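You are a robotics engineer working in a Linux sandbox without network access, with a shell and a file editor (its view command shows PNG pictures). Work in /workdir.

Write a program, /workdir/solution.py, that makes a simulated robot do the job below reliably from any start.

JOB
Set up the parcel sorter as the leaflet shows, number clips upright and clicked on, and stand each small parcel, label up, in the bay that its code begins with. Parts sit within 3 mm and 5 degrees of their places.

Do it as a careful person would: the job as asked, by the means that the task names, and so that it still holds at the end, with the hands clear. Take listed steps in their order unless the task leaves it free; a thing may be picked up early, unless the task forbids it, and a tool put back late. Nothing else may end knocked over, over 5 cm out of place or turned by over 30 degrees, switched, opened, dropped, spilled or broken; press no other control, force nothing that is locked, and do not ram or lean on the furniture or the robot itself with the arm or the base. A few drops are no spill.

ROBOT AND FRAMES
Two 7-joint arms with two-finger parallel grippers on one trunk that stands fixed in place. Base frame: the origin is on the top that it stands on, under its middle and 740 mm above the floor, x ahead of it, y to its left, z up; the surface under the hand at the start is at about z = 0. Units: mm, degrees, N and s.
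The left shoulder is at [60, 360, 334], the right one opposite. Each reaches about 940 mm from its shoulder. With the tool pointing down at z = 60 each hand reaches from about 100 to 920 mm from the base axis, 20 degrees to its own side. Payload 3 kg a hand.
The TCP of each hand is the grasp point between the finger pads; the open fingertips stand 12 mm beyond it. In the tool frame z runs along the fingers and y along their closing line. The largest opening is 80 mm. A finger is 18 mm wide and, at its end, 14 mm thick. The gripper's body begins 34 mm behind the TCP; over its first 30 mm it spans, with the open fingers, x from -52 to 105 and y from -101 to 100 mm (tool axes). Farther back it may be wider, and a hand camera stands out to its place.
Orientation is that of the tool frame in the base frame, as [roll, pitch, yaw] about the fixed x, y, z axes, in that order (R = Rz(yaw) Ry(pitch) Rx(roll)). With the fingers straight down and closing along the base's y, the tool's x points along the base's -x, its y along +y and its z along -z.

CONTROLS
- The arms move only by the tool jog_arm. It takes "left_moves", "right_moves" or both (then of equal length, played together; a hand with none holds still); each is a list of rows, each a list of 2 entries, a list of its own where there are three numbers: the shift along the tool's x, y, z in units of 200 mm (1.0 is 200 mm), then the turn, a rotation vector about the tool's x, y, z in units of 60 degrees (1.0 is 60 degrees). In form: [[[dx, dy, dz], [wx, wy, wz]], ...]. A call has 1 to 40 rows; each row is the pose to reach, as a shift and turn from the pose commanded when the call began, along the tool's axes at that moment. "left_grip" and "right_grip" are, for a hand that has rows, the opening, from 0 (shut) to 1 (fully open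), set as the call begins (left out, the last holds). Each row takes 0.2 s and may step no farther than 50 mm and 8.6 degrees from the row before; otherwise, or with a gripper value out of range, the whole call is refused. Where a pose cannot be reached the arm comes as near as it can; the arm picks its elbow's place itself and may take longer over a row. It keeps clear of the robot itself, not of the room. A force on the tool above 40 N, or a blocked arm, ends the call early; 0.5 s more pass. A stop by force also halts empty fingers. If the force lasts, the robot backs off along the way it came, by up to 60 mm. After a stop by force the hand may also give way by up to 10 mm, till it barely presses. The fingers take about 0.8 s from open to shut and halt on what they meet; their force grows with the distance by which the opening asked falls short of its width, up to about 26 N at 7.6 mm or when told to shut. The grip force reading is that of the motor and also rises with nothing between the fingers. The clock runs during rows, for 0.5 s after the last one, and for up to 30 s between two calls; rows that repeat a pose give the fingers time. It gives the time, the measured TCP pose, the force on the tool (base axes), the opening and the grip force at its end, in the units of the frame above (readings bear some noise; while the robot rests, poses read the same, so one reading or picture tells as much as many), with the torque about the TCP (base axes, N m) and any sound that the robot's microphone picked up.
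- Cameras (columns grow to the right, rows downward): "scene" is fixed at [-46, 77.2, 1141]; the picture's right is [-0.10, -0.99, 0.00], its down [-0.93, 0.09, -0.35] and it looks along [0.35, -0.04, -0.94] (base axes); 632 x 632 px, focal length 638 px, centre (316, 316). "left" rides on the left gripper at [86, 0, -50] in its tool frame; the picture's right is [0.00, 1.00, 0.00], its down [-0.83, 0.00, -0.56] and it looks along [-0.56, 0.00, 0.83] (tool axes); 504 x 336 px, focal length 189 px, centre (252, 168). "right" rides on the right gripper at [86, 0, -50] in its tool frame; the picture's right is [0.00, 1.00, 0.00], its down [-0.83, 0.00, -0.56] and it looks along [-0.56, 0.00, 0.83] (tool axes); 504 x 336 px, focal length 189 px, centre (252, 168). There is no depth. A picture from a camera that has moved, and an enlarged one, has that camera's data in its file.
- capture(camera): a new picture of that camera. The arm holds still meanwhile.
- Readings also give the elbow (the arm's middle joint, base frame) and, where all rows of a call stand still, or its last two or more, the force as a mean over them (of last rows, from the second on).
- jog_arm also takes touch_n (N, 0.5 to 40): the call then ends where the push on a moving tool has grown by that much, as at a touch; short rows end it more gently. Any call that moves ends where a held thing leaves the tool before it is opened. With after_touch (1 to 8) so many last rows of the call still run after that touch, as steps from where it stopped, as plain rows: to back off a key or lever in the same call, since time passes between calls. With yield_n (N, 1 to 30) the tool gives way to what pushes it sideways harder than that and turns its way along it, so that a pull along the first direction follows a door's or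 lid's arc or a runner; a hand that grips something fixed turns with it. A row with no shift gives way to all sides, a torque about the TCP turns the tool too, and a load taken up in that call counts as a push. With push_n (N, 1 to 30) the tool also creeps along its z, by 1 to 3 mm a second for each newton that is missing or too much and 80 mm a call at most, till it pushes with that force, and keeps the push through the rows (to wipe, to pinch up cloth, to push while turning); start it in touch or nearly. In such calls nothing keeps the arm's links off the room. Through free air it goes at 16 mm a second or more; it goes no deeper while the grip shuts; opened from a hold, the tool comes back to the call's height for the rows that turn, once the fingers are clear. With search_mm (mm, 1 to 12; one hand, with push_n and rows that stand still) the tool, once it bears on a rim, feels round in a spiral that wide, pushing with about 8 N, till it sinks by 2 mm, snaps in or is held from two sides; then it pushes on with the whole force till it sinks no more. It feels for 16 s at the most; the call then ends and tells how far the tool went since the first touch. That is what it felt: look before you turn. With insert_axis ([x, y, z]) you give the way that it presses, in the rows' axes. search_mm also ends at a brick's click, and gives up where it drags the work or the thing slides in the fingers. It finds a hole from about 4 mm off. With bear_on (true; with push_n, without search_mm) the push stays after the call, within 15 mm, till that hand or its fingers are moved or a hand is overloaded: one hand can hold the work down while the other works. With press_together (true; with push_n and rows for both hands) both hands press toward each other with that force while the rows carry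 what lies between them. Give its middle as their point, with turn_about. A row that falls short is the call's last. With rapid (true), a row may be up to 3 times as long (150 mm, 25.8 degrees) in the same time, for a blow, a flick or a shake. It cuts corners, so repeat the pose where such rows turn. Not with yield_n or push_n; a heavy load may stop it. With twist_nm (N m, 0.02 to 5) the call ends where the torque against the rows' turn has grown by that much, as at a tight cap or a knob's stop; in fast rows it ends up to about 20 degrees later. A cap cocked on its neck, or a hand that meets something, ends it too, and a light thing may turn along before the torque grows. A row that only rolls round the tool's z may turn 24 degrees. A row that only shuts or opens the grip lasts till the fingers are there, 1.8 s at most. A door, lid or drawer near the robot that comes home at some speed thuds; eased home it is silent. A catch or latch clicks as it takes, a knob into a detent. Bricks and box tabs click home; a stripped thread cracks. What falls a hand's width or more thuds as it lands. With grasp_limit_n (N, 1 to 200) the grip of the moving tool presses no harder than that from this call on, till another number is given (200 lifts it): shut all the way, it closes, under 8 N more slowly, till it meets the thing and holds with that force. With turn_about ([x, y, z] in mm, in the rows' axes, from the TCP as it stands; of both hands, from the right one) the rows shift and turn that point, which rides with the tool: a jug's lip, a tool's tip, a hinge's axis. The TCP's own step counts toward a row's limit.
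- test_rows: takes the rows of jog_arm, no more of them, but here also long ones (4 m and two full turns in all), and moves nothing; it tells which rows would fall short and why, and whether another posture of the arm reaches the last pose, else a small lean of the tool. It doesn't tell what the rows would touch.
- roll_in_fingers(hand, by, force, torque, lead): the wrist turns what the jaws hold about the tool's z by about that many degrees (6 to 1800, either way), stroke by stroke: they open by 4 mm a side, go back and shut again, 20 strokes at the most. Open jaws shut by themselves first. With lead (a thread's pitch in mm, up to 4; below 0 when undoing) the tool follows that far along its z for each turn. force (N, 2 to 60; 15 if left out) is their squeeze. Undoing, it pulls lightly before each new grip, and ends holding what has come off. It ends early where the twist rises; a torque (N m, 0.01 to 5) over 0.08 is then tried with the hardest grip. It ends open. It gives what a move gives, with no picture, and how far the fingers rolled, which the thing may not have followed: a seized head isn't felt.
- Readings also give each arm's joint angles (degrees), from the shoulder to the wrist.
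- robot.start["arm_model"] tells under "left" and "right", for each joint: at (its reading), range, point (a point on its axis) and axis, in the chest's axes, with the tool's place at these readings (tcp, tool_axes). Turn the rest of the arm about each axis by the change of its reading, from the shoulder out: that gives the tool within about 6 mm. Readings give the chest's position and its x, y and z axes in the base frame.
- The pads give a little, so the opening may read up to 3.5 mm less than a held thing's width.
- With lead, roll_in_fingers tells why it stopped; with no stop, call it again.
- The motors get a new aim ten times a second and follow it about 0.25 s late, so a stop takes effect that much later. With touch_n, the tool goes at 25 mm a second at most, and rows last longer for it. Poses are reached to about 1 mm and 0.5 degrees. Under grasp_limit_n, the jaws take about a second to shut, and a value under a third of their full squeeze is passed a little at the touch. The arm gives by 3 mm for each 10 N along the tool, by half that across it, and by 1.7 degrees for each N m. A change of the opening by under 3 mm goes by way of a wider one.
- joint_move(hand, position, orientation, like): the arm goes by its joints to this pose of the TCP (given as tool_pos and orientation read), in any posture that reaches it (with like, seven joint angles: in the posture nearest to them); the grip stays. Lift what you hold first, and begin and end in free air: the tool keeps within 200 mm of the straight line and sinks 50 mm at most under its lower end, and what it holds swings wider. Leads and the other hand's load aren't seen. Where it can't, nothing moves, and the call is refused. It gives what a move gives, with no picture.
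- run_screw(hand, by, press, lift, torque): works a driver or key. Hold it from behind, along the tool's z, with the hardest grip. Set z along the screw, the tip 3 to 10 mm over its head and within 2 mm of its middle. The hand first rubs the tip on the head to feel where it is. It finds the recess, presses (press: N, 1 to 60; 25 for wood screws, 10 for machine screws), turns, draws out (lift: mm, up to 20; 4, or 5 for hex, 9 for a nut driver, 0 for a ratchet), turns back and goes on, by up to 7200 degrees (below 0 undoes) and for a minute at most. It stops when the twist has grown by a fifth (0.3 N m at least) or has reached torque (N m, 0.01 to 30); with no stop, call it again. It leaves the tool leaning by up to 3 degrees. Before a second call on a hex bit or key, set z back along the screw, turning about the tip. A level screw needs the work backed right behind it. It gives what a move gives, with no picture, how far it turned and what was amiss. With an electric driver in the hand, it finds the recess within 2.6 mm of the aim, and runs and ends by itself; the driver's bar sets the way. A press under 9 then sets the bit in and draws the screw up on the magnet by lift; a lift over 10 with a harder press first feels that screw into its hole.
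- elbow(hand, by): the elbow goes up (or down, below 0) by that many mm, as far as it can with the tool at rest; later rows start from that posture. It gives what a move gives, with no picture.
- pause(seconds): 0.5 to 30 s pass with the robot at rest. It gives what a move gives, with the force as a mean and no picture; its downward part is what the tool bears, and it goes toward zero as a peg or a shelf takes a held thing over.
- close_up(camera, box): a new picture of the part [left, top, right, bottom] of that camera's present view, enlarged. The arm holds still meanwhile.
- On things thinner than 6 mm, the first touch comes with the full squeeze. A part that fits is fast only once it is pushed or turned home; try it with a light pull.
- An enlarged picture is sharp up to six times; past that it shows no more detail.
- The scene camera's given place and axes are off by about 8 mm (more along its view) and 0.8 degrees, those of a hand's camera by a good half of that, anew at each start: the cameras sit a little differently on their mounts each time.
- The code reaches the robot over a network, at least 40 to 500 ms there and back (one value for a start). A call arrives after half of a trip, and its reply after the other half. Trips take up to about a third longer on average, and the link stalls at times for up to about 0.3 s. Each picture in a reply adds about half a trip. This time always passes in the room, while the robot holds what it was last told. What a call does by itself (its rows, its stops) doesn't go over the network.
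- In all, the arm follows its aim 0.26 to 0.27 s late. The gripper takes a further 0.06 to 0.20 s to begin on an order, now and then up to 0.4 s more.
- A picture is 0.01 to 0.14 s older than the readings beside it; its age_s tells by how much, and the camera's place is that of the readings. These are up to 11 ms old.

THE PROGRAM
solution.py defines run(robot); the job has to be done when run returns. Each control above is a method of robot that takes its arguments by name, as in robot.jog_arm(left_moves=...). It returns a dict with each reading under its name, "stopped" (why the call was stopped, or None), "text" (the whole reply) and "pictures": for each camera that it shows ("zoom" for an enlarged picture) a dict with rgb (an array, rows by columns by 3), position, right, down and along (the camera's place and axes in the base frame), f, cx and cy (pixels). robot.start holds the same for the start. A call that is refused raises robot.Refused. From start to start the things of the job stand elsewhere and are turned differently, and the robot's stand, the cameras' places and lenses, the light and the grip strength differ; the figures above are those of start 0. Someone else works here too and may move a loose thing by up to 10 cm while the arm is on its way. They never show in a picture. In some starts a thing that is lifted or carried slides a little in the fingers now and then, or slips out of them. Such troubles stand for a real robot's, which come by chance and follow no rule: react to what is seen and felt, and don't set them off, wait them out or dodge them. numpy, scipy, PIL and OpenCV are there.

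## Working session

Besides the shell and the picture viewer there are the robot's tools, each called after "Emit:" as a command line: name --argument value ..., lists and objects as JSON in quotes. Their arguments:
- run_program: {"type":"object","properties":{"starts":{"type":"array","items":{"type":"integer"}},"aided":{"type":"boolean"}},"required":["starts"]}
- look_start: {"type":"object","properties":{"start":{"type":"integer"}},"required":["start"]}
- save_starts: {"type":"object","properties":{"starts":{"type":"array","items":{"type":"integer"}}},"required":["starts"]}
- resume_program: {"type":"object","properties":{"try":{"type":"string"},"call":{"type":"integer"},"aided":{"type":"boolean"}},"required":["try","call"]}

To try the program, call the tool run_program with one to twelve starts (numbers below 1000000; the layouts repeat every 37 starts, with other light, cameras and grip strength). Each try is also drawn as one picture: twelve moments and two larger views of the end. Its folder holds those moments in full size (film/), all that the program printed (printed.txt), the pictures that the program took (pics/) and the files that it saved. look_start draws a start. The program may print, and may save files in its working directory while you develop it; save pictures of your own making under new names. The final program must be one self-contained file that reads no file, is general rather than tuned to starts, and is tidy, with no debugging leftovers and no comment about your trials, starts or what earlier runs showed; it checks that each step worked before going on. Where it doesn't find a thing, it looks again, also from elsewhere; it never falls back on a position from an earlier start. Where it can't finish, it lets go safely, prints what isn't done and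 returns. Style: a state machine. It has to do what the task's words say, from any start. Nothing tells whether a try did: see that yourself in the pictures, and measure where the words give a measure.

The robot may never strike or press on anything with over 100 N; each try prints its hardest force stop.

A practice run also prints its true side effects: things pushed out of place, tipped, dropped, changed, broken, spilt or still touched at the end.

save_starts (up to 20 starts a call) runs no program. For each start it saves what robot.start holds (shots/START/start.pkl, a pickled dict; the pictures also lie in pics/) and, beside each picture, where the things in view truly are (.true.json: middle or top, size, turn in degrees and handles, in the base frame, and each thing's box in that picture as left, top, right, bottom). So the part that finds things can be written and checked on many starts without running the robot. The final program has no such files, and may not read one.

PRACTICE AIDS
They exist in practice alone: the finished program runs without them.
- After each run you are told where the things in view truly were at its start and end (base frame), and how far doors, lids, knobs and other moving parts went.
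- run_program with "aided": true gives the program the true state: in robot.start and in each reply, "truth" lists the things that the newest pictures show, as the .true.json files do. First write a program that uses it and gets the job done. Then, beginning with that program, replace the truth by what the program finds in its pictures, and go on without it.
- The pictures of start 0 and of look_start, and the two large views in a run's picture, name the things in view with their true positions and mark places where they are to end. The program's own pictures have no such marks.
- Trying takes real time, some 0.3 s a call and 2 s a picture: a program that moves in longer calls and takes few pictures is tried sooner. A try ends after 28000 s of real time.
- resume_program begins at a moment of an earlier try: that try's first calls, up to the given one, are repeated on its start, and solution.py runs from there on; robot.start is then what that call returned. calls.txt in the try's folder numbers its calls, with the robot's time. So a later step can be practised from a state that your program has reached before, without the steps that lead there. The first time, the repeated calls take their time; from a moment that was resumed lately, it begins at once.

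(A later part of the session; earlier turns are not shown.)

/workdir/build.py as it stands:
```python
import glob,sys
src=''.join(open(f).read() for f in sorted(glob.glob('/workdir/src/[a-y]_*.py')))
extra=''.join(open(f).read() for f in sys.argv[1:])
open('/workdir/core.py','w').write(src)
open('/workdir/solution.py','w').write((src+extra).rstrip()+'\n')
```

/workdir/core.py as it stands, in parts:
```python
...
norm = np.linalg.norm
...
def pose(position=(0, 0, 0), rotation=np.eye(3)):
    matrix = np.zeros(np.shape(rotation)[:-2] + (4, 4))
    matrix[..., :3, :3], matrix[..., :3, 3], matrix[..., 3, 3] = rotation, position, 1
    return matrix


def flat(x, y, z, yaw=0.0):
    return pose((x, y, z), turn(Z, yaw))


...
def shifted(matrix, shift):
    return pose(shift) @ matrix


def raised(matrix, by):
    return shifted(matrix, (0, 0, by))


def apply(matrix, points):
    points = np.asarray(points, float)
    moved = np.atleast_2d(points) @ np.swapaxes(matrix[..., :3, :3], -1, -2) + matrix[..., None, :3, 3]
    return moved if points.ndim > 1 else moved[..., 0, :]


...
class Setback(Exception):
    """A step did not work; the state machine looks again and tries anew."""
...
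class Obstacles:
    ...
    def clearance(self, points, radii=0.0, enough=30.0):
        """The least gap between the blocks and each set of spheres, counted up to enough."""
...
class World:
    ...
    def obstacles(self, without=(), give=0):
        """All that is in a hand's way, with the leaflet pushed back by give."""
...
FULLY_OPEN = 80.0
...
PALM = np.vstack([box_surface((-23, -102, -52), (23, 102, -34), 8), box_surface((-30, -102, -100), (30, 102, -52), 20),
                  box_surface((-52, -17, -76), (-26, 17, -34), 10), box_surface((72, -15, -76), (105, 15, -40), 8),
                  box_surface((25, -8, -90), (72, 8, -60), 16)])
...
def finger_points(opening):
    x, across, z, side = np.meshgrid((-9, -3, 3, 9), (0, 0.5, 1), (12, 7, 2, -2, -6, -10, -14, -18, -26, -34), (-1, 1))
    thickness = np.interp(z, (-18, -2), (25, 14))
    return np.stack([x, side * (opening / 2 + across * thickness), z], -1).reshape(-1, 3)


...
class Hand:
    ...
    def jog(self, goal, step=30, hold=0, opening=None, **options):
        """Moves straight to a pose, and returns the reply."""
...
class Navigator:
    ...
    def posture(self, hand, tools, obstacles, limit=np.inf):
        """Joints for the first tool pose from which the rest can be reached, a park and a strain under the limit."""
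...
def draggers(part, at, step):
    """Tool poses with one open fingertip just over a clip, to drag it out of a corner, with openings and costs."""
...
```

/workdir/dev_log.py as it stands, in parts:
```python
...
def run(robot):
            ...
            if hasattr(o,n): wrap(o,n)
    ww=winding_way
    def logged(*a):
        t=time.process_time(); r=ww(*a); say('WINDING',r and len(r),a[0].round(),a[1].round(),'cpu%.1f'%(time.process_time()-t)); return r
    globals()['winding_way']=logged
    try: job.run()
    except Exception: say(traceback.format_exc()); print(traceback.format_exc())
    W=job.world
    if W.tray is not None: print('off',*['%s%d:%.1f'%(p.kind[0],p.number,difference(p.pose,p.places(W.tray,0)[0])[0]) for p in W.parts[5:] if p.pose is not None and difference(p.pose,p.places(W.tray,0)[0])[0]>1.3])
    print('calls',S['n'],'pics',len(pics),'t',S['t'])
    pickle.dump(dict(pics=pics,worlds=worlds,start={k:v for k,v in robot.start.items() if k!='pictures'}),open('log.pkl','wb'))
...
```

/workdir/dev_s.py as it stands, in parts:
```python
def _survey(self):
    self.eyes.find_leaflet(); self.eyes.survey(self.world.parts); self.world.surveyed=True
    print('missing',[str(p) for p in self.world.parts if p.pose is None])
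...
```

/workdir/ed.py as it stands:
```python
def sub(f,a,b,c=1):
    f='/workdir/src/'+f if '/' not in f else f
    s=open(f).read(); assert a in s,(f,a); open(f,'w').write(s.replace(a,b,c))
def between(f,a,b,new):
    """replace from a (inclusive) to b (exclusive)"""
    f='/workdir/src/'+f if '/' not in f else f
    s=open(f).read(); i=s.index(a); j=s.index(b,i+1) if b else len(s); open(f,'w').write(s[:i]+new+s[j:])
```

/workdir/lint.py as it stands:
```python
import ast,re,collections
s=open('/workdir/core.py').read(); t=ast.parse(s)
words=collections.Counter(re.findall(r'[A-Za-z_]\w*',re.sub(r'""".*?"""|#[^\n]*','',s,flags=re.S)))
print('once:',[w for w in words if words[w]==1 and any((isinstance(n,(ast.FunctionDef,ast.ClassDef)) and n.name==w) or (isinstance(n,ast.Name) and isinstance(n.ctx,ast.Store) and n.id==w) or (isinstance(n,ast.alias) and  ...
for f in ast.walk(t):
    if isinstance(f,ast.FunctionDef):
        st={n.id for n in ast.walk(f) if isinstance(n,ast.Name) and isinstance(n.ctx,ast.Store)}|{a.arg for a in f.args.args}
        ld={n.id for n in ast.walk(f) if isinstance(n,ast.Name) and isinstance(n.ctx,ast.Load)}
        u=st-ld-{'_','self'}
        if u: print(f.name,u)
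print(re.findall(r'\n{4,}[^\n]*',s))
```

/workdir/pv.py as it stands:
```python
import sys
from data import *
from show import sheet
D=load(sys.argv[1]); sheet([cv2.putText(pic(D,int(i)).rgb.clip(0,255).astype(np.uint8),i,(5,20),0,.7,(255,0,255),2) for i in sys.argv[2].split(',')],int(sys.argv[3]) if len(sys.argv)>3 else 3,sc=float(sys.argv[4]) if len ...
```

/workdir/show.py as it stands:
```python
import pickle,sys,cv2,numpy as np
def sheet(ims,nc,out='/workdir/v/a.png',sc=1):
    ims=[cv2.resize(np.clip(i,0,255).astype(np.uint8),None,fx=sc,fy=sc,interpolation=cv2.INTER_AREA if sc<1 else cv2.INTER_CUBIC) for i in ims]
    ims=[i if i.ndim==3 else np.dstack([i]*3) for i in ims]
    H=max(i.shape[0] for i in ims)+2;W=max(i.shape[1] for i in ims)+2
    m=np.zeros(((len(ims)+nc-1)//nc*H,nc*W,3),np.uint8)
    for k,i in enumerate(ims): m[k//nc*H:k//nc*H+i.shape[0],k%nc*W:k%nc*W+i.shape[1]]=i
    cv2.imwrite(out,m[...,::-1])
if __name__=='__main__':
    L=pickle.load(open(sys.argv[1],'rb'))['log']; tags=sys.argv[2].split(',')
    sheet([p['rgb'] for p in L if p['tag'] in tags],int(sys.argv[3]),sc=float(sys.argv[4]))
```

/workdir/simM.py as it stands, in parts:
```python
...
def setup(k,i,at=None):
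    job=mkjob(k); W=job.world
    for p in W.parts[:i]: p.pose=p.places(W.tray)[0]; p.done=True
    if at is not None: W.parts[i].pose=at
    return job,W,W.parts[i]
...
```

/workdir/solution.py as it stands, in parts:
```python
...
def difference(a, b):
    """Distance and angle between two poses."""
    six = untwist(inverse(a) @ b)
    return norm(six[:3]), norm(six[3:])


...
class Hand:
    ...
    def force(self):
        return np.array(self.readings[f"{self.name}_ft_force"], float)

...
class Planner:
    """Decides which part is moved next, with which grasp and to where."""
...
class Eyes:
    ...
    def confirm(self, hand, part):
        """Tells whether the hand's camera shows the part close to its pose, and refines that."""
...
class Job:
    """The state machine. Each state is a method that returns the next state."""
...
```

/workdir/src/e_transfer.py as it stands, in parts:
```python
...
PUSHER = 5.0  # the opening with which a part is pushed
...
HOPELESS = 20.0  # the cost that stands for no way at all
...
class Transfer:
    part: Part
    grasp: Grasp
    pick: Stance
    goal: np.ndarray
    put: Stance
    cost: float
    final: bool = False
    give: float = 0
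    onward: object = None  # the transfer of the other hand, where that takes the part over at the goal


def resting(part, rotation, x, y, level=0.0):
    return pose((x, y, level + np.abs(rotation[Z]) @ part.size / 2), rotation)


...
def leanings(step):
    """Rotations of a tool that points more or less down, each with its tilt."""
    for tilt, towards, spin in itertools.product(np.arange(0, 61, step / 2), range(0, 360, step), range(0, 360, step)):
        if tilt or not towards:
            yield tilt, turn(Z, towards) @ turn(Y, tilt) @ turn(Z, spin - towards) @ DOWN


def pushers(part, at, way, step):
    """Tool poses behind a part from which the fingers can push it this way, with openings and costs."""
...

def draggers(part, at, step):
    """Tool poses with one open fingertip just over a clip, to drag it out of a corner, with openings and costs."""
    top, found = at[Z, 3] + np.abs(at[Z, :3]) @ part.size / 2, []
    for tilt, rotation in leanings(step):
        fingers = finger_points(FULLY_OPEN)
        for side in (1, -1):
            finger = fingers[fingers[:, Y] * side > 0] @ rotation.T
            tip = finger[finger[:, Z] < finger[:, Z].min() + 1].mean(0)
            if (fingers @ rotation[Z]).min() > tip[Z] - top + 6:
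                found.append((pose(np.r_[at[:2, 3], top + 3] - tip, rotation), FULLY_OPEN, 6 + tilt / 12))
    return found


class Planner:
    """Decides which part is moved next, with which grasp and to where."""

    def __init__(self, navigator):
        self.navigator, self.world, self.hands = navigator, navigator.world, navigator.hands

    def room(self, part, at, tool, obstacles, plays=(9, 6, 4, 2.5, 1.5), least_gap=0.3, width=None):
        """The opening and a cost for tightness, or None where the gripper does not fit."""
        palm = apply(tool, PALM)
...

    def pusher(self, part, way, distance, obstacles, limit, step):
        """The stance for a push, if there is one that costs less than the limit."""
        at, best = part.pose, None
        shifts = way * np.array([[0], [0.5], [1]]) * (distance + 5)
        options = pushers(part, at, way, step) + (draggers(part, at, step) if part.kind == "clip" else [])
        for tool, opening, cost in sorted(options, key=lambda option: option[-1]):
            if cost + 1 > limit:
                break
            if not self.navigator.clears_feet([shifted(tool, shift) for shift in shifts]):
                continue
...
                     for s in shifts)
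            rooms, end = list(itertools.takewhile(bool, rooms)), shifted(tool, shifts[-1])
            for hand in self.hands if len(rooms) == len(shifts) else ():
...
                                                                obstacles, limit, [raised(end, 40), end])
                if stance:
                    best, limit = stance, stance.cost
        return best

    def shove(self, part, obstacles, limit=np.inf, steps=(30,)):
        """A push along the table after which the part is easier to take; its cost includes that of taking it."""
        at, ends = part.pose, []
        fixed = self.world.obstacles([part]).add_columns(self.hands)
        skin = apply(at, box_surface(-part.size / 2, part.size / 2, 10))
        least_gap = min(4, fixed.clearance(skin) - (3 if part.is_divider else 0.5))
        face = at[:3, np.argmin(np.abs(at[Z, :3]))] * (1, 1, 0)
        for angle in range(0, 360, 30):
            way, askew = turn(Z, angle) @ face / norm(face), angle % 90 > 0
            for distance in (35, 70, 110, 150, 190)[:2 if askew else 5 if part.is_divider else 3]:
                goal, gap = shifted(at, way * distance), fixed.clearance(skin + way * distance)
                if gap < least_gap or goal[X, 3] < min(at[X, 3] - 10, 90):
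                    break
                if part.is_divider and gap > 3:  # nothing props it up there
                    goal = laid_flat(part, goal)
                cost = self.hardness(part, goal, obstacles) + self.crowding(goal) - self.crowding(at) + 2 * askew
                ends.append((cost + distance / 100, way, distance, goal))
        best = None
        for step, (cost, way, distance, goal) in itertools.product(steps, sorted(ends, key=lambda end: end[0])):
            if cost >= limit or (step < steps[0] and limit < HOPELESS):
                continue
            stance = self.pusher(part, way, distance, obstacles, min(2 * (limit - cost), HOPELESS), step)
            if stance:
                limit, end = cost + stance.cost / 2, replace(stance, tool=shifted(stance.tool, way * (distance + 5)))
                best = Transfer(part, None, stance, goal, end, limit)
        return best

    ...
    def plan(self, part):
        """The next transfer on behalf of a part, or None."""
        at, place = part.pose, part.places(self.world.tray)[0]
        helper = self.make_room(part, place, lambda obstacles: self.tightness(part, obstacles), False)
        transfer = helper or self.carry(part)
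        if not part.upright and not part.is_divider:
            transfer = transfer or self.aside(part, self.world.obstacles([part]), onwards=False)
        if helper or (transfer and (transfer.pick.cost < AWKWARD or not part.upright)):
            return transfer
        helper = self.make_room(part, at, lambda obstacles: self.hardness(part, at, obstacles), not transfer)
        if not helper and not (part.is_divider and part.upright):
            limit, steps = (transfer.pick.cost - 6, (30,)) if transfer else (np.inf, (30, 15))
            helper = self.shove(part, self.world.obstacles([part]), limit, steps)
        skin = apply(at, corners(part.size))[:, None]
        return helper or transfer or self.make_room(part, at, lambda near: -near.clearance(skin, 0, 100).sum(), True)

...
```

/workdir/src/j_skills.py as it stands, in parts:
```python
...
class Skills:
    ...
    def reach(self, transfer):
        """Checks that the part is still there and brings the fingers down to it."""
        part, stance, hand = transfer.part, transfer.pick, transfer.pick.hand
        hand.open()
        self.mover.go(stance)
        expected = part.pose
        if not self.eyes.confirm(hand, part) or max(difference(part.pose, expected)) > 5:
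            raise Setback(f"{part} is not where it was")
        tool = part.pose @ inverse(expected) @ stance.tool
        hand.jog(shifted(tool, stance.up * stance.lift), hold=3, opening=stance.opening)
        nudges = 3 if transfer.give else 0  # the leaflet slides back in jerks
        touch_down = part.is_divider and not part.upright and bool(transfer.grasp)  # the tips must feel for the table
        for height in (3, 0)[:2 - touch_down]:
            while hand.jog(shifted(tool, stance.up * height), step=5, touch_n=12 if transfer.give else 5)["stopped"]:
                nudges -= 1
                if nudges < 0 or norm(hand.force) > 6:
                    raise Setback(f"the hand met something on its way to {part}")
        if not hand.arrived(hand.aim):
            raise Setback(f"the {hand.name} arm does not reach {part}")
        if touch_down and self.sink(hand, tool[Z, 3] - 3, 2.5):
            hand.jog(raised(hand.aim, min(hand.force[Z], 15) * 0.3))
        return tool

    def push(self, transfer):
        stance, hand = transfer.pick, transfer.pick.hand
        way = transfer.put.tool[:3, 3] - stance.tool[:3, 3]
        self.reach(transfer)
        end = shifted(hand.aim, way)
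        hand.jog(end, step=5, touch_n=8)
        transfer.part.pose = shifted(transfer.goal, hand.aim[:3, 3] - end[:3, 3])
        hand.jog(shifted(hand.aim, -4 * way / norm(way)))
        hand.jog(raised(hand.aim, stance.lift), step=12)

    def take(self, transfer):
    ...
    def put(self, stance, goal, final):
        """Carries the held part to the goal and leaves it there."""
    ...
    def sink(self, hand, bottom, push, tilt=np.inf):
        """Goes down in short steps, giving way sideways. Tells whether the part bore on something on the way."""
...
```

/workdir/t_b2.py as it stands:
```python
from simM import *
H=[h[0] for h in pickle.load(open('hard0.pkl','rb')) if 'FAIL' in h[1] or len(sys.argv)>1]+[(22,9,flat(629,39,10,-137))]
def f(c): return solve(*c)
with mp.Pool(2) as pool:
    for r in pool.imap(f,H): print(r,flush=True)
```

```bash
cd /workdir && cat > t_b3.py <<'E'
from simM import *
job,W,part=setup(22,9,flat(629,39,10,-137)); P=job.planner; at=part.pose; ob=W.obstacles([part]); R=[]
for tool,o,c in draggers(part,at,10):
    palm=apply(tool,PALM); R.append((ob.clearance(palm),palm[:,2].min(),ob.clearance(apply(tool,finger_points(80))),tool))
R=[r for r in R if r[1]>2]
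for g,z,f,tool in sorted(R,key=lambda r:-r[0])[:14]:
    print(round(g,1),round(z,1),round(f,1),tool[:3,3],tool[:3,2],tool[:3,0],[(lambda r:r and round(r[2],1))(P.navigator.posture(h,[raised(tool,48),tool],ob)) for h in job.hands])
E
python t_b3.py
```

```text
11.4 8.8 14.1 [582.    44.89  36.79] [-0.   -0.87 -0.5 ] [-0.   -0.5   0.87] [None, None]
6.4 14.9 4.9 [577.38  40.27  44.8 ] [-0.   -0.87 -0.5 ] [ 0.17 -0.49  0.85] [np.float64(3.9), None]
5.3 7.0 -18.3 [593.42  28.59  65.03] [-0.   -0.87 -0.5 ] [-0.64  0.38 -0.66] [None, None]
4.5 6.1 12.6 [584.6   48.08  30.96] [-0.   -0.82 -0.57] [-0.17 -0.56  0.81] [None, None]
4.5 5.5 7.8 [584.6   44.81  33.58] [-0.   -0.57 -0.82] [ 0.17  0.81 -0.56] [None, None]
3.3 20.4 -3.8 [581.33  35.93  52.32] [-0.   -0.87 -0.5 ] [ 0.34 -0.47  0.81] [np.float64(4.5), None]
3.1 10.0 -18.3 [593.42  28.59  65.03] [-0.   -0.87 -0.5 ] [ 0.64 -0.38  0.66] [np.float64(4.9), None]
2.2 6.4 -23.7 [601.18  25.82  69.83] [-0.   -0.87 -0.5 ] [ 0.77 -0.32  0.56] [None, None]
2.2 6.4 -23.7 [601.18  25.82  69.83] [-0.   -0.87 -0.5 ] [-0.77  0.32 -0.56] [np.float64(4.9), None]
2.2 14.7 -11.6 [586.73  32.    59.13] [-0.   -0.87 -0.5 ] [ 0.5  -0.43  0.75] [np.float64(4.3), None]
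2.1 14.7 -22.9 [588.59  24.76  59.13] [ 0.15 -0.85 -0.5 ] [ 0.57 -0.34  0.75] [np.float64(2.2), None]
2.0 7.7 -19.2 [586.73  25.83  57.37] [-0.   -0.77 -0.64] [-0.5   0.56 -0.66] [None, None]
2.0 6.0 9.7 [580.56  41.66  43.53] [-0.11 -0.63 -0.77] [-0.04  0.77 -0.63] [None, None]
1.8 13.1 -21.8 [593.42  24.97  63.96] [-0.   -0.82 -0.57] [-0.64  0.44 -0.63] [None, None]
```

```bash
cd /workdir && cat > e.py <<'E'
from ed import *
between('e_transfer.py','def draggers(part, at, step):','class Planner:','''def fingertip_poses(part, at, step):
    """Tool poses with the tip of one open finger just over a part's top, with their costs."""
    top, fingers = at[Z, 3] + np.abs(at[Z, :3]) @ part.size / 2, finger_points(FULLY_OPEN)
    for (tilt, rotation), side in itertools.product(leanings(step), (1, -1)):
        finger = fingers[fingers[:, Y] * side > 0] @ rotation.T
        tip = finger[finger[:, Z] < finger[:, Z].min() + 1].mean(0)
        to_wrist = (-100 * rotation[:, Z] - tip)[:2]
        if (fingers @ rotation[Z]).min() > tip[Z] - top + 4:
            yield pose(np.r_[at[:2, 3] + 4 * to_wrist / norm(to_wrist), top + 3] - tip, rotation), 6 + tilt / 12


''')
between('e_transfer.py','    def pusher(self, part, way','            if cost + 1 > limit:','''    def draggers(self, part, obstacles):
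        """Tool poses from which a fingertip can drag a part that nothing gets behind, with openings and costs."""
        for step in (30, 15, 10):
            found = [(tool, FULLY_OPEN, cost) for tool, cost in fingertip_poses(part, part.pose, step)
                     if self.room(part, part.pose, tool, obstacles, (FULLY_OPEN / 2,), width=0)
                     and any(self.navigator.posture(hand, [raised(tool, 48), tool], obstacles) for hand in self.hands)]
            if len(found) > 3:
                break
        return found

    def pusher(self, part, way, distance, options, obstacles, limit):
        """The stance for a push, if there is one that costs less than the limit."""
        at, best = part.pose, None
        shifts = way * np.array([[0], [0.5], [1]]) * (distance + 5)
        for tool, opening, cost in sorted(options, key=lambda option: option[-1]):
''')
sub('e_transfer.py','limit=np.inf, steps=(30,)):','limit=np.inf, steps=(30,), draggers=()):')
sub('e_transfer.py','''            stance = self.pusher(part, way, distance, obstacles, min(2 * (limit - cost), HOPELESS), step)
''','''            options = [*pushers(part, at, way, step), *draggers]
            stance = self.pusher(part, way, distance, options, obstacles, min(2 * (limit - cost), HOPELESS))
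''')
sub('e_transfer.py','''        if not helper and not (part.is_divider and part.upright):
            limit, steps = (transfer.pick.cost - 6, (30,)) if transfer else (np.inf, (30, 15))
            helper = self.shove(part, self.world.obstacles([part]), limit, steps)
''','''        others = self.world.obstacles([part])
        if not helper and not (part.is_divider and part.upright):
            limit, steps = (transfer.pick.cost - 6, (30,)) if transfer else (np.inf, (30, 15))
            helper = self.shove(part, others, limit, steps)
        if not helper and not transfer and part.kind == "clip":
            helper = self.shove(part, others, draggers=self.draggers(part, others))
''')
sub('j_skills.py','''    def push(self, transfer):
        stance''','''    def push(self, transfer):
        """Slides a part along the table: with shut fingers from behind, or with an open one on its top."""
        stance''')
sub('j_skills.py','''        self.reach(transfer)
        end = shifted(hand.aim, way)
        hand.jog(end, step=5, touch_n=8)
        transfer.part.pose = shifted(transfer.goal, hand.aim[:3, 3] - end[:3, 3])
        hand.jog(shifted(hand.aim, -4 * way / norm(way)))
''','''        tool, dragging = self.reach(transfer), stance.opening > PUSHER
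        if dragging and not self.sink(hand, tool[Z, 3] - 7, 3):
            raise Setback(f"the finger did not come down on {transfer.part}")
        end = shifted(hand.aim, way)
        hand.jog(end, step=5, touch_n=15 if dragging else 8)
        transfer.part.pose = shifted(transfer.goal, hand.aim[:3, 3] - end[:3, 3])
        if not dragging:
            hand.jog(shifted(hand.aim, -4 * way / norm(way)))
''')
E
python e.py && python build.py && time python t_b2.py; cat dev_drop.py dev_d.py | cut -c1-240
```

```text
30 clip 1 base[643. 317.] leaf[154. 262.] tray[382. 262.] [21s] drag13; fit2
3 clip 3 base[720. 396.] leaf[227. 269.] tray[410. 241.] [22s] drag15; aside8
3 clip 3 base[710. 382.] leaf[215. 256.] tray[399. 227.] [21s] FAIL
30 clip 1 base[675. 451.] leaf[186. 396.] tray[414. 396.] [14s] drag13; fit0
17 clip 5 base[201. 279.] leaf[-335.  123.] tray[-109.  124.] [12s] drag10; aside7
24 clip 3 base[685. 239.] leaf[149. 285.] tray[374. 283.] [18s] drag8; fit0
22 clip 5 base[629.  39.] leaf[142. 234.] tray[368. 234.] [17s] drag17; fit0


import os
def _drops(P,kinds,collect=False):
    """practice only: lets parts fall on the way"""
    put=Skills.put; R=[]
    def dropping(self,stance,goal,final):
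        hand=stance.hand; part=hand.part
        if not R: R.append(np.random.default_rng(int(abs(hand.tool[:3,3].sum())*100)))
        r=R[0]
        if final and part.kind in kinds and r.random()<P and not getattr(part,'dropped',0):
            part.dropped=1
            for _ in range(20):
                s=r.random(); t=hand.tool.copy(); t[:3,3]=t[:3,3]*(1-s)+s*stance.hover[:3,3]; t[2,3]=r.uniform(135,190)+(part.kind=='parcel')*40
                t=t@pose(rotation=turn(Z,r.uniform(-40,40))@turn(Y,r.uniform(-55,55))@turn(X,r.uniform(-35,35)))
                f=hand.within_reach(t) and self.mover.navigator.posture(hand,[t],self.world.obstacles([part]),6)
                if f and self.world.obstacles([part]).clearance(apply(t,np.vstack([PALM,hand.load])))>15:
                    self.mover.go(Viewpoint(hand,0,0,*f)); hand.part=None; hand.grip(80,hold=8); part.forget(hand.tool)
                    raise Slip(f'{part} DROPPED')
        return put(self,stance,goal,final)
    Skills.put=dropping
    if collect:
        def find_again(self,part):
            hand=self.mover.overlook(part.last_place,450); hand.photograph()
            name='number clip' if part.kind=='clip' else 'small parcel' if part.kind=='parcel' else part.kind
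            T=[t for t in hand.robot.capture(camera=hand.name)['truth'] if t['name']==name and not any(p.pose is not None and norm(p.pose[:3,3]-t['centre'])<12 for p in self.world.parts)]
            print('EXAMINE',part,T)
            if T:
                near=np.r_[T[0]['centre'][:2],35.]+np.r_[R[0].normal(0,10,2),0]
                if part.kind=='parcel': near[:2]+=R[0].normal(0,10,2)
                self.examine(part,near); print('GOT',None if part.pose is None else untwist(part.pose).round(1))
            if part.pose is None: part.setbacks=99
        Eyes.find_again=find_again
_drops(0.45,('clip','parcel'))
real	1m6.900s
user	2m7.241s
sys	0m0.133s
```

```bash
cd /workdir && cat > dev_g.py <<'E'


_plan=Planner.plan; _pushers=pushers; _survey=Job.survey
def _forced(self,part):
    n=getattr(part,'dragged',0)
    if getattr(part,'was',None) is not None:
        print(part,'tilt',part.was[2],'asked',(part.was[1]-part.was[0]).round(),'got',(part.pose[:2,3]-part.was[0]).round(),'up',part.upright); part.was=None
    if part.kind=='clip' and n<2:
        part.dragged=n+1; tilt=(0,30,60)[(n+part.number)%3]; ob=self.world.obstacles([part])
        globals()['pushers']=lambda *a:[]
        T=self.shove(part,ob,draggers=[d for d in self.draggers(part,ob) if abs(d[2]-6-tilt/12)<.1])
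        globals()['pushers']=_pushers
        if T: part.was=(part.pose[:2,3],T.goal[:2,3],tilt); return T
        return _forced(self,part)
    part.setbacks=99; return None
Planner.plan=_forced
def _s(self):
    r=_survey(self)
    for p in self.world.parts:
        if p.kind!='clip': p.setbacks=99
    return r
Job.survey=_s
Planner.shut_in=lambda *a:[]
E
python build.py dev_g.py dev_log.py && sed -i "s/print(f\"Not done: {part}.\")/pass/" solution.py
```

```text
(no output)
```

Emit:
run_program --starts '[282]' --aided true

```text
start 282: the program ran to its end; ended at 540 s after 306 calls; force stops 1, the hardest at 40 N; side effects: none; picture: runs/058_start282/film.png
truly, at the start (base frame, mm): short divider middle [296.0, 402.0, 22.0], turned 0.0 degrees; short divider middle [296.0, 364.0, 22.0], turned 0.0 degrees; short divider middle [296.0, 326.0, 22.0], turned 0.0 degrees; short divider middle [296.0, 288.0, 22.0], turned 0.0 degrees; long divider middle [466.0, 55.0, 22.0], turned -90.0 degrees; small parcel middle [384.0, -248.0, 31.0], turned 81.0 degrees; small parcel middle [525.0, -385.0, 36.0], turned -4.0 degrees; small parcel middle [147.0, -20.0, 28.0], turned 164.0 degrees; small parcel middle [521.0, -243.0, 34.0], turned 112.0 degrees; small parcel middle [222.0, -157.0, 29.0], turned 145.0 degrees; small parcel middle [196.0, -290.0, 38.0], turned -68.0 degrees; number clip middle [403.0, 367.0, 10.0], turned -84.0 degrees; number clip middle [464.0, 367.0, 10.0], turned 84.0 degrees; number clip middle [457.0, 295.0, 10.0], turned -130.0 degrees; number clip middle [434.0, 453.0, 10.0], turned 143.0 degrees; number clip middle [498.0, 433.0, 10.0], turned -56.0 degrees
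truly, at the end (base frame, mm): short divider middle [296.0, 402.0, 22.0], turned 0.0 degrees; short divider middle [296.0, 364.0, 22.0], turned 0.0 degrees; short divider middle [296.0, 326.0, 22.0], turned 0.0 degrees; short divider middle [296.0, 288.0, 22.0], turned 0.0 degrees; long divider middle [466.0, 55.0, 22.0], turned -90.0 degrees; small parcel middle [384.0, -248.0, 31.0], turned 81.0 degrees; small parcel middle [525.0, -385.0, 36.0], turned -4.0 degrees; small parcel middle [147.0, -20.0, 28.0], turned 164.0 degrees; small parcel middle [521.0, -243.0, 34.0], turned 112.0 degrees; small parcel middle [222.0, -157.0, 29.0], turned 145.0 degrees; small parcel middle [196.0, -290.0, 38.0], turned -68.0 degrees; number clip middle [419.0, 369.0, 9.0], turned -83.0 degrees; number clip middle [465.0, 365.0, 10.0], turned 84.0 degrees; number clip middle [508.0, 308.0, 9.0], turned -106.0 degrees; number clip middle [450.0, 472.0, 10.0], turned 144.0 degrees; number clip middle [507.0, 441.0, 10.0], turned -56.0 degrees
clip 1 tilt 30 asked [35.  4.] got [15.  1.] up False
Setback: clip 1 is not where it was.
clip 1 tilt 60 asked [  8. -69.] got [1. 1.] up False
Setback: there is no way to move clip 1.
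clip 2 tilt 60 asked [35. -4.] got [33. -6.] up True
clip 2 tilt 0 asked [-35.   4.] got [-33.   3.] up True
Setback: there is no way to move clip 2.
Setback: clip 3 is not where it was.
clip 3 tilt 0 asked [23. 27.] got [67.  6.] up True
clip 3 tilt 30 asked [-33.  10.] got [-17.   6.] up False
Setback: there is no way to move clip 3.
clip 4 tilt 30 asked [21. 28.] got [21. 28.] up True
clip 4 tilt 60 asked [-21. -28.] got [-6. -9.] up True
Setback: there is no way to move clip 4.
Setback: clip 5 is not where it was.
clip 5 tilt 60 asked [29. 20.] got [ 0. -0.] up True
clip 5 tilt 0 asked [29. 20.] got [8. 7.] up True
Setback: there is no way to move clip 5.
clip 6 tilt 0 asked [ 34. -10.] got [ 7. -4.] up True
clip 6 tilt 30 asked [-34.  10.] got [-29.   8.] up True
Setback: there is no way to move clip 6.
off c1:189.4 c2:295.6 c3:354.6 c4:360.3 c5:452.7 c6:483.5 p1:408.8 p2:473.2 p3:199.5 p4:471.2 p5:217.2 p6:249.8
calls 306 pics 131 t 540.2
```

```bash
cd /workdir && awk '/^plan.*grasp None/{p=1; print substr($0,1,40)} p&&/jog_a/{print} /^push/{p=0}' runs/058_start282/trace.txt | grep -v "grip" | sed -E 's/ +/ /g; s/#[0-9]+ t[0-9]+ jog_a //; s/w [0-9.]+ //; s/M \[[^]]*\]//; s/\(.*hand\): the force on the tool//' | cut -c1-105
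```

```text
plan clip 1 -> T(clip 1 left grasp None 
 l [382.1 413.8 53.8] F [0.2 0.8 0.8]  {'touch_n': 5} 
 l [382. 413.6 50.3] F [-0.3 0.7 -0.6]  {'touch_n': 5} 
 l [382.5 413.6 48.3] F [0. 1. 0.4]  
 l [382.4 413.7 47.7] F [-1.7 -0.1 4.1]  
 l [420.2 417.4 44.3] F [ 1.3 0.1 -0.2]  {'touch_n': 15} 
 l [421.6 419.5 130.7] F [-0.5 0.1 0. ]  
plan clip 1 -> T(clip 1 left grasp None 
plan clip 2 -> T(clip 2 left grasp None 
 l [510.9 351.8 39.8] F [1.1 0.6 0.7]  {'touch_n': 5} 
 l [511. 351.6 37.7] F [ 0.6 -0.3 -0.8]  {'touch_n': 5} 
 l [510.9 351.7 34.8] F [-0.1 0.1 -0.4]  
 l [510.9 351.8 33.2] F [-0.5 -0.3 3.5]  
 l [549.8 346.2 33.2] F [-1.6 1.3 7.9]  {'touch_n': 15} 
 l [551.4 345.6 115. ] F [ 0. -0.1 0. ]  
plan clip 2 -> T(clip 2 left grasp None 
 l [499.4 310.4 36.3] F [0.2 0.3 0.6]  {'touch_n': 5} 
 l [499.3 310.5 33.5] F [ 0.9 -0.3 0.6]  {'touch_n': 5} 
 l [498.5 311. 32.3] F [ 0.6 -0.5 1.8]  
 l [499. 311.4 32.1] F [-1.5 -0.6 6.4]  
 l [458.5 314.4 32. ] F [1.4 1.3 2.9]  {'touch_n': 15} 
 l [458.2 313.2 112.7] F [ 0.1 0.7 -0.2]  
plan clip 3 -> T(clip 3 left grasp None 
plan clip 3 -> T(clip 3 left grasp None 
 l [481.9 303.7 60.9] F [-0.3 1.3 -0.1]  {'touch_n': 5} 
 l [481.6 303.8 58.4] F [ 1.2 -0.3 0. ]  {'touch_n': 5} 
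 l [481.2 303.8 56.3] F [ 0.3 0.2 -0.1]  
 l [481.4 303.8 55.8] F [-2.1 -0.1 4.9]  
 l [444.7 314.9 55. ] F [ 0.2 0.4 -0.7]  {'touch_n': 15} 
 l [443.6 314.6 138.4] F [ 0.2 -0.1 -0.6]  
plan clip 4 -> T(clip 4 left grasp None 
 l [435.8 501.8 40.3] F [ 0.2 0.4 -0.1]  {'touch_n': 5} 
 l [435.8 502.2 37.8] F [-0.2 0. 0. ]  {'touch_n': 5} 
 l [436.3 503. 35.5] F [ 1.1 -0.1 0.5]  
 l [436.3 502.8 34.6] F [-1. 1.8 5.2]  
 l [460.1 534.5 34.6] F [-2. -0.8 4.1]  {'touch_n': 15} 
 l [460.6 534.8 116.3] F [-0.6 -0.7 -0.2]  
plan clip 4 -> T(clip 4 left grasp None 
 l [504.4 465.5 39.5] F [-0.1 -0.8 -0.3]  {'touch_n': 5} 
 l [504.8 466. 36.2] F [ 0.3 -0.7 0.7]  {'touch_n': 5} 
 l [503.3 466.3 33.9] F [ 0.3 -0.2 0. ]  
 l [504.1 466.2 33.3] F [-1.4 0.4 5.2]  
 l [480.9 435.5 32. ] F [ 0.5 -0.5 -0.6]  {'touch_n': 15} 
 l [480.1 433.4 114.9] F [-0.1 -0.4 -0.6]  
plan clip 5 -> T(clip 5 left grasp None 
plan clip 5 -> T(clip 5 left grasp None 
 l [498.5 484.1 36.7] F [0.9 0.8 0.3]  {'touch_n': 5} 
 l [499.6 483.6 33.8] F [1. 0.6 0.5]  {'touch_n': 5} 
 l [498.7 484. 32.1] F [1.3 0.4 2.2]  
 l [499. 484.5 31.9] F [-0.2 -1.1 5.2]  
 l [508.5 491.8 31.5] F [-0.2 -0.7 -0.3]  {'touch_n': 15} stopped in row 5  passed its limit at 40 N (the
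 l [508.9 492.2 116.3] F [ 0.1 -0.3 -0.1]  
plan clip 6 -> T(clip 6 left grasp None 
 l [539. 413.8 37.5] F [ 0.9 0.2 -1.5]  {'touch_n': 5} 
 l [539.1 413.9 34.9] F [ 0.6 -0.3 0.7]  {'touch_n': 5} 
 l [538.2 414.2 32. ] F [-0.7 -0.2 -0.6]  
 l [538.2 414.2 31.7] F [0.7 0. 4.5]  
 l [544.1 412.7 32. ] F [-0.3 0. 5.1]  {'touch_n': 15} stopped in row 3  changed by as much as was asked;
 l [544.3 411.6 112.7] F [ 0.1 0.6 -0.8]  
plan clip 6 -> T(clip 6 left grasp None 
 l [523.9 405.8 53.6] F [-0.8 0.1 0. ]  {'touch_n': 5} 
 l [523.9 405.8 50.9] F [ 0. 0.6 -0.3]  {'touch_n': 5} 
 l [523. 406.8 48.8] F [-0.5 0.4 -0.4]  
 l [523.6 406.5 47.7] F [-2. 0.9 5.4]  
 l [486.5 416.5 47.3] F [ 1. -1.6 5.1]  {'touch_n': 15} 
 l [484.6 416.1 129.6] F [-0.2 -0.1 0.1]  
```

```bash
cd /workdir && cat > e.py <<'E'
from ed import *
between('j_skills.py','    def push(self, transfer):','    def take(self, transfer):','''    def push(self, transfer):
        """Slides a part along the table: with shut fingers from behind, or with an open one on its top."""
        stance, hand = transfer.pick, transfer.pick.hand
        way = transfer.put.tool[:3, 3] - stance.tool[:3, 3]
        end = shifted(self.reach(transfer), way)
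        if stance.opening > PUSHER:
            self.drag(hand, way)
            transfer.part.pose = transfer.goal
        else:
            hand.jog(end, step=5, touch_n=8)
            transfer.part.pose = shifted(transfer.goal, hand.aim[:3, 3] - end[:3, 3])
            hand.jog(shifted(hand.aim, -4 * way / norm(way)))
        hand.jog(raised(hand.aim, stance.lift), step=12)

    def drag(self, hand, way):
        """Draws along what is under the fingertip, in short steps that keep the pressure light."""
        if not self.sink(hand, hand.aim[Z, 3] - 7, 2):
            raise Setback("the finger did not come down on anything")
        for _ in range(round((norm(way) - 5) / 2.5)):
            give = np.clip(0.25 * (hand.force[Z] - 2.5), -0.4, 3)
            hand.jog(raised(shifted(hand.aim, 2.5 * way / norm(way)), give), step=1.5, hold=2, touch_n=12)

''')
E
python e.py && python build.py dev_g.py dev_log.py && sed -i "s/print(f\"Not done: {part}.\")/pass/; s/print('off'/(lambda *a:0)('off'/" solution.py
```

```text
(no output)
```

Emit:
run_program --starts '[282]' --aided true

```text
start 282: the program ran to its end; ended at 645 s after 387 calls; force stops 0; side effects: none; picture: runs/059_start282/film.png
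truly, at the start (base frame, mm): short divider middle [296.0, 402.0, 22.0], turned 0.0 degrees; short divider middle [296.0, 364.0, 22.0], turned 0.0 degrees; short divider middle [296.0, 326.0, 22.0], turned 0.0 degrees; short divider middle [296.0, 288.0, 22.0], turned 0.0 degrees; long divider middle [466.0, 55.0, 22.0], turned -90.0 degrees; small parcel middle [384.0, -248.0, 31.0], turned 81.0 degrees; small parcel middle [525.0, -385.0, 36.0], turned -4.0 degrees; small parcel middle [147.0, -20.0, 28.0], turned 164.0 degrees; small parcel middle [521.0, -243.0, 34.0], turned 112.0 degrees; small parcel middle [222.0, -157.0, 29.0], turned 145.0 degrees; small parcel middle [196.0, -290.0, 38.0], turned -68.0 degrees; number clip middle [403.0, 367.0, 10.0], turned -84.0 degrees; number clip middle [464.0, 367.0, 10.0], turned 84.0 degrees; number clip middle [457.0, 295.0, 10.0], turned -130.0 degrees; number clip middle [434.0, 453.0, 10.0], turned 143.0 degrees; number clip middle [498.0, 433.0, 10.0], turned -56.0 degrees
truly, at the end (base frame, mm): short divider middle [296.0, 402.0, 22.0], turned 0.0 degrees; short divider middle [296.0, 364.0, 22.0], turned 0.0 degrees; short divider middle [296.0, 326.0, 22.0], turned 0.0 degrees; short divider middle [296.0, 288.0, 22.0], turned 0.0 degrees; long divider middle [466.0, 55.0, 22.0], turned -90.0 degrees; small parcel middle [384.0, -248.0, 31.0], turned 81.0 degrees; small parcel middle [525.0, -385.0, 36.0], turned -4.0 degrees; small parcel middle [147.0, -20.0, 28.0], turned 164.0 degrees; small parcel middle [521.0, -243.0, 34.0], turned 112.0 degrees; small parcel middle [222.0, -157.0, 29.0], turned 145.0 degrees; small parcel middle [196.0, -290.0, 38.0], turned -68.0 degrees; number clip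 middle [403.0, 367.0, 10.0], turned -84.0 degrees; number clip middle [459.0, 368.0, 10.0], turned 84.0 degrees; number clip middle [456.0, 291.0, 10.0], turned -130.0 degrees; number clip middle [496.0, 475.0, 10.0], turned -173.0 degrees; number clip middle [482.0, 397.0, 10.0], turned -55.0 degrees
clip 1 tilt 30 asked [35.  4.] got [-1. -1.] up True
Setback: clip 1 is not where it was.
clip 1 tilt 60 asked [35.  4.] got [1. 1.] up True
Setback: there is no way to move clip 1.
clip 2 tilt 60 asked [35. -4.] got [29. -4.] up True
clip 2 tilt 0 asked [-35.   4.] got [-34.   4.] up True
Setback: there is no way to move clip 2.
clip 3 tilt 0 asked [23. 27.] got [20. 21.] up True
clip 3 tilt 30 asked [-23. -27.] got [-21. -25.] up True
Setback: there is no way to move clip 3.
Setback: the finger did not come down on anything.
clip 4 tilt 30 asked [21. 28.] got [61. 21.] up True
Setback: clip 4 is not where it was.
clip 4 tilt 60 asked [-35.  -5.] got [1. 0.] up True
Setback: there is no way to move clip 4.
clip 5 tilt 60 asked [ 20. -29.] got [ 12. -18.] up True
clip 5 tilt 0 asked [-28. -20.] got [-29. -19.] up True
Setback: there is no way to move clip 5.
clip 6 tilt 0 asked [34. -9.] got [27. -8.] up True
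clip 6 tilt 30 asked [-34.  10.] got [-33.   9.] up True
Setback: there is no way to move clip 6.
calls 387 pics 117 t 644.4
```

```bash
cd /workdir && grep -B3 "push SETBACK.*not where" runs/059_start282/trace.txt | cut -c1-120; P=$(grep -B2 "push SETBACK.*not where" runs/059_start282/trace.txt | grep -o "pic[0-9]*" | tr -d pic | paste -sd,); python pv.py 059_start282 $P 2 0.8
```

```text
  #105 pic46 close_up
confirm left clip 1 -> False cpu0.0
    truth number clip [403.0, 367.0, 10.0] -84.0 0 err [ 0.9  0.1 -0. ] off place [-178.8   14.9  -42. ]
push SETBACK clip 1 is not where it was
--
  #262 pic88 close_up
confirm left clip 4 -> False cpu0.0
    truth number clip [496.0, 475.0, 10.0] -173.0 0 err [0.5 0.7 0. ] off place [-286.7  262.3  -42. ]
push SETBACK clip 4 is not where it wasTraceback (most recent call last):
  File "/workdir/pv.py", line 4, in <module>
    D=load(sys.argv[1]); sheet([cv2.putText(pic(D,int(i)).rgb.clip(0,255).astype(np.uint8),i,(5,20),0,.7,(255,0,255),2) for i in sys.argv[2].split(',')],int(sys.argv[3]) if len(sys.argv)>3 else 3,sc=float(sys.argv[4]) if len(sys.argv)>4 else 1)
                                                                                                                                                         ~~~^^^^^^^^^^^^^
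ValueError: invalid literal for int() with base 10: '0.8'
```

View /workdir/v/a.png

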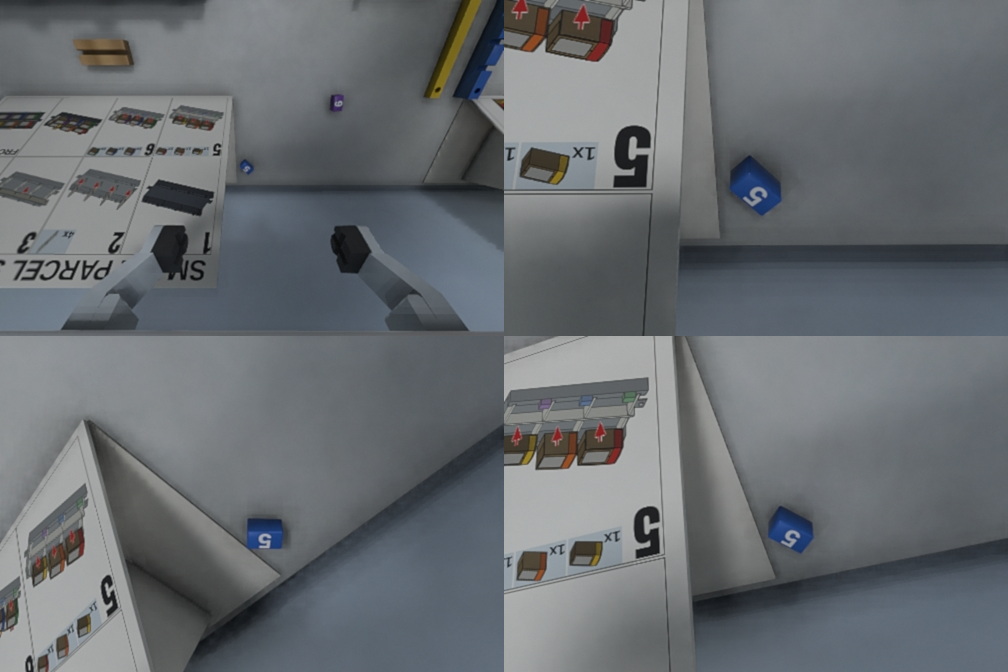

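```bash
cd /workdir && python pv.py 059_start282 46,88 2 0.7
```

```text
(no output)
```

View /workdir/v/a.png

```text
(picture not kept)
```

```bash
cd /workdir && cat > e.py <<'E'
from ed import *
sub('e_transfer.py','''where that takes the part over at the goal
''','''where that takes the part over at the goal

    @property
    def is_drag(self):
        return self.grasp is None and self.pick.opening > PUSHER
''')
sub('j_skills.py','        if stance.opening > PUSHER:','        if transfer.is_drag:')
sub('j_skills.py','''        if not self.eyes.confirm(hand, part) or max(difference(part.pose, expected)) > 5:
''','''        there = self.eyes.confirm(hand, part) or transfer.is_drag  # a dragging finger may hide it, but will feel it
        if not there or max(difference(part.pose, expected)) > 5:
''')
E
python e.py && python build.py && python lint.py; awk 'length>120' src/*.py; diff good_055.py solution.py; grep -n "open(\|import \|truth" solution.py | grep -v "\.open()\|def open"
```

```text
once: ['numpy', '__str__']
[]
373c373
<         singular = np.interp(np.hypot(joints[:, 1], joints[:, 5]), (15, 40), (5, 0)) * np.interp(roll, (20, 60), (0, 1))
---
>         singular = np.interp(np.hypot(joints[:, 1], joints[:, 5]), (15, 40), (5, 0)) * np.interp(roll, (20, 40), (0, 1))
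804a805,808
>     @property
>     def is_drag(self):
>         return self.grasp is None and self.pick.opening > PUSHER
> 
884a889,895
> def leanings(step):
>     """Rotations of a tool that points more or less down, each with its tilt."""
>     for tilt, towards, spin in itertools.product(np.arange(0, 61, step / 2), range(0, 360, step), range(0, 360, step)):
>         if tilt or not towards:
>             yield tilt, turn(Z, towards) @ turn(Y, tilt) @ turn(Z, spin - towards) @ DOWN
> 
> 
886c897
<     """Tool poses behind a part from which the fingers can push it this way, with their costs, cheapest first."""
---
>     """Tool poses behind a part from which the fingers can push it this way, with openings and costs."""
890,891c901
<     for tilt, towards, spin in itertools.product(np.arange(0, 61, step / 2), range(0, 360, step), range(0, 360, step)):
<         rotation = turn(Z, towards) @ turn(Y, tilt) @ turn(Z, spin - towards) @ DOWN
---
>     for tilt, rotation in leanings(step):
894c904
<         if (tilt or not towards) and height + fingers[:, Z].min() < max(top - 7, 3):
---
>         if height + fingers[:, Z].min() < max(top - 7, 3):
899,900c909,921
<             found.append((tool, tilt / 12 + 2 * max(0, 1 - np.ptp(front) / 24)))
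<     return sorted(found, key=lambda pusher: pusher[1])
---
>             found.append((tool, PUSHER, tilt / 12 + 2 * max(0, 1 - np.ptp(front) / 24)))
>     return found
> 
> 
> def fingertip_poses(part, at, step):
>     """Tool poses with the tip of one open finger just over a part's top, with their costs."""
>     top, fingers = at[Z, 3] + np.abs(at[Z, :3]) @ part.size / 2, finger_points(FULLY_OPEN)
>     for (tilt, rotation), side in itertools.product(leanings(step), (1, -1)):
>         finger = fingers[fingers[:, Y] * side > 0] @ rotation.T
>         tip = finger[finger[:, Z] < finger[:, Z].min() + 1].mean(0)
>         to_wrist = (-100 * rotation[:, Z] - tip)[:2]
>         if (fingers @ rotation[Z]).min() > tip[Z] - top + 4:
>             yield pose(np.r_[at[:2, 3] + 4 * to_wrist / norm(to_wrist), top + 3] - tip, rotation), 6 + tilt / 12
1125c1146,1156
<     def pusher(self, part, way, distance, obstacles, limit, step):
---
>     def draggers(self, part, obstacles):
>         """Tool poses from which a fingertip can drag a part that nothing gets behind, with openings and costs."""
>         for step in (30, 15, 10):
>             found = [(tool, FULLY_OPEN, cost) for tool, cost in fingertip_poses(part, part.pose, step)
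>                      if self.room(part, part.pose, tool, obstacles, (FULLY_OPEN / 2,), width=0)
>                      and any(self.navigator.posture(hand, [raised(tool, 48), tool], obstacles) for hand in self.hands)]
>             if len(found) > 3:
>                 break
>         return found
> 
>     def pusher(self, part, way, distance, options, obstacles, limit):
1129c1160
<         for tool, cost in pushers(part, at, way, step):
---
>         for tool, opening, cost in sorted(options, key=lambda option: option[-1]):
1134c1165
<             rooms = (self.room(part, shifted(at, s), shifted(tool, s), obstacles, (PUSHER / 2,), width=0)
---
>             rooms = (self.room(part, shifted(at, s), shifted(tool, s), obstacles, (opening / 2,), width=0)
1138c1169
<                 stance = hand.within_reach(end) and self.stance(hand, part, at, tool, (PUSHER, max(rooms)[1] + cost),
---
>                 stance = hand.within_reach(end) and self.stance(hand, part, at, tool, (opening, max(rooms)[1] + cost),
1144c1175
<     def shove(self, part, obstacles, limit=np.inf, steps=(30,)):
---
>     def shove(self, part, obstacles, limit=np.inf, steps=(30,), draggers=()):
1165c1196,1197
<             stance = self.pusher(part, way, distance, obstacles, min(2 * (limit - cost), HOPELESS), step)
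---
>             options = [*pushers(part, at, way, step), *draggers]
>             stance = self.pusher(part, way, distance, options, obstacles, min(2 * (limit - cost), HOPELESS))
1216a1249
>         others = self.world.obstacles([part])
1219c1252,1254
<             helper = self.shove(part, self.world.obstacles([part]), limit, steps)
---
>             helper = self.shove(part, others, limit, steps)
>         if not helper and not transfer and part.kind == "clip":
>             helper = self.shove(part, others, draggers=self.draggers(part, others))
1986c2021,2022
<         if not self.eyes.confirm(hand, part) or max(difference(part.pose, expected)) > 5:
---
>         there = self.eyes.confirm(hand, part) or transfer.is_drag  # a dragging finger may hide it, but will feel it
>         if not there or max(difference(part.pose, expected)) > 5:
2003a2040
>         """Slides a part along the table: with shut fingers from behind, or with an open one on its top."""
2006,2010c2043,2050
<         self.reach(transfer)
<         end = shifted(hand.aim, way)
<         hand.jog(end, step=5, touch_n=8)
<         transfer.part.pose = shifted(transfer.goal, hand.aim[:3, 3] - end[:3, 3])
<         hand.jog(shifted(hand.aim, -4 * way / norm(way)))
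---
>         end = shifted(self.reach(transfer), way)
>         if transfer.is_drag:
>             self.drag(hand, way)
>             transfer.part.pose = transfer.goal
>         else:
>             hand.jog(end, step=5, touch_n=8)
>             transfer.part.pose = shifted(transfer.goal, hand.aim[:3, 3] - end[:3, 3])
>             hand.jog(shifted(hand.aim, -4 * way / norm(way)))
2011a2052,2059
> 
>     def drag(self, hand, way):
>         """Draws along what is under the fingertip, in short steps that keep the pressure light."""
>         if not self.sink(hand, hand.aim[Z, 3] - 7, 2):
>             raise Setback("the finger did not come down on anything")
>         for _ in range(round((norm(way) - 5) / 2.5)):
>             give = np.clip(0.25 * (hand.force[Z] - 2.5), -0.4, 3)
>             hand.jog(raised(shifted(hand.aim, 2.5 * way / norm(way)), give), step=1.5, hold=2, touch_n=12)
6:import itertools
7:from dataclasses import dataclass, field, replace
8:from functools import lru_cache
10:import cv2
11:import numpy as np
12:from scipy.spatial.transform import Rotation
```

```bash
cd /workdir && time timeout 550 python sim.py > sim_new.txt; grep -c . sim_new.txt; grep FAIL sim_new.txt; grep "^26 \|^30 " sim_new.txt
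```

```text
37
26 [9s] S4(245,402) l8+1; C3(452,200) r6+3; C4(369,108)>(420,-60) r5+0; P3(101,71) l9+1
30 [29s] S4(245,402) l8+2; C1(622,380)~>(540,380) l5+1; C2(135,170) r11+0; P1(5,-234)push>(114,-228) r14+14; P3(32,-133)>(520,400) l10+1; P1(114,-228)push>(224,-222) r12+12; P6(232,-380)>(500,-300) r9+1
real	8m9.984s
user	15m54.759s
sys	0m0.636s
```

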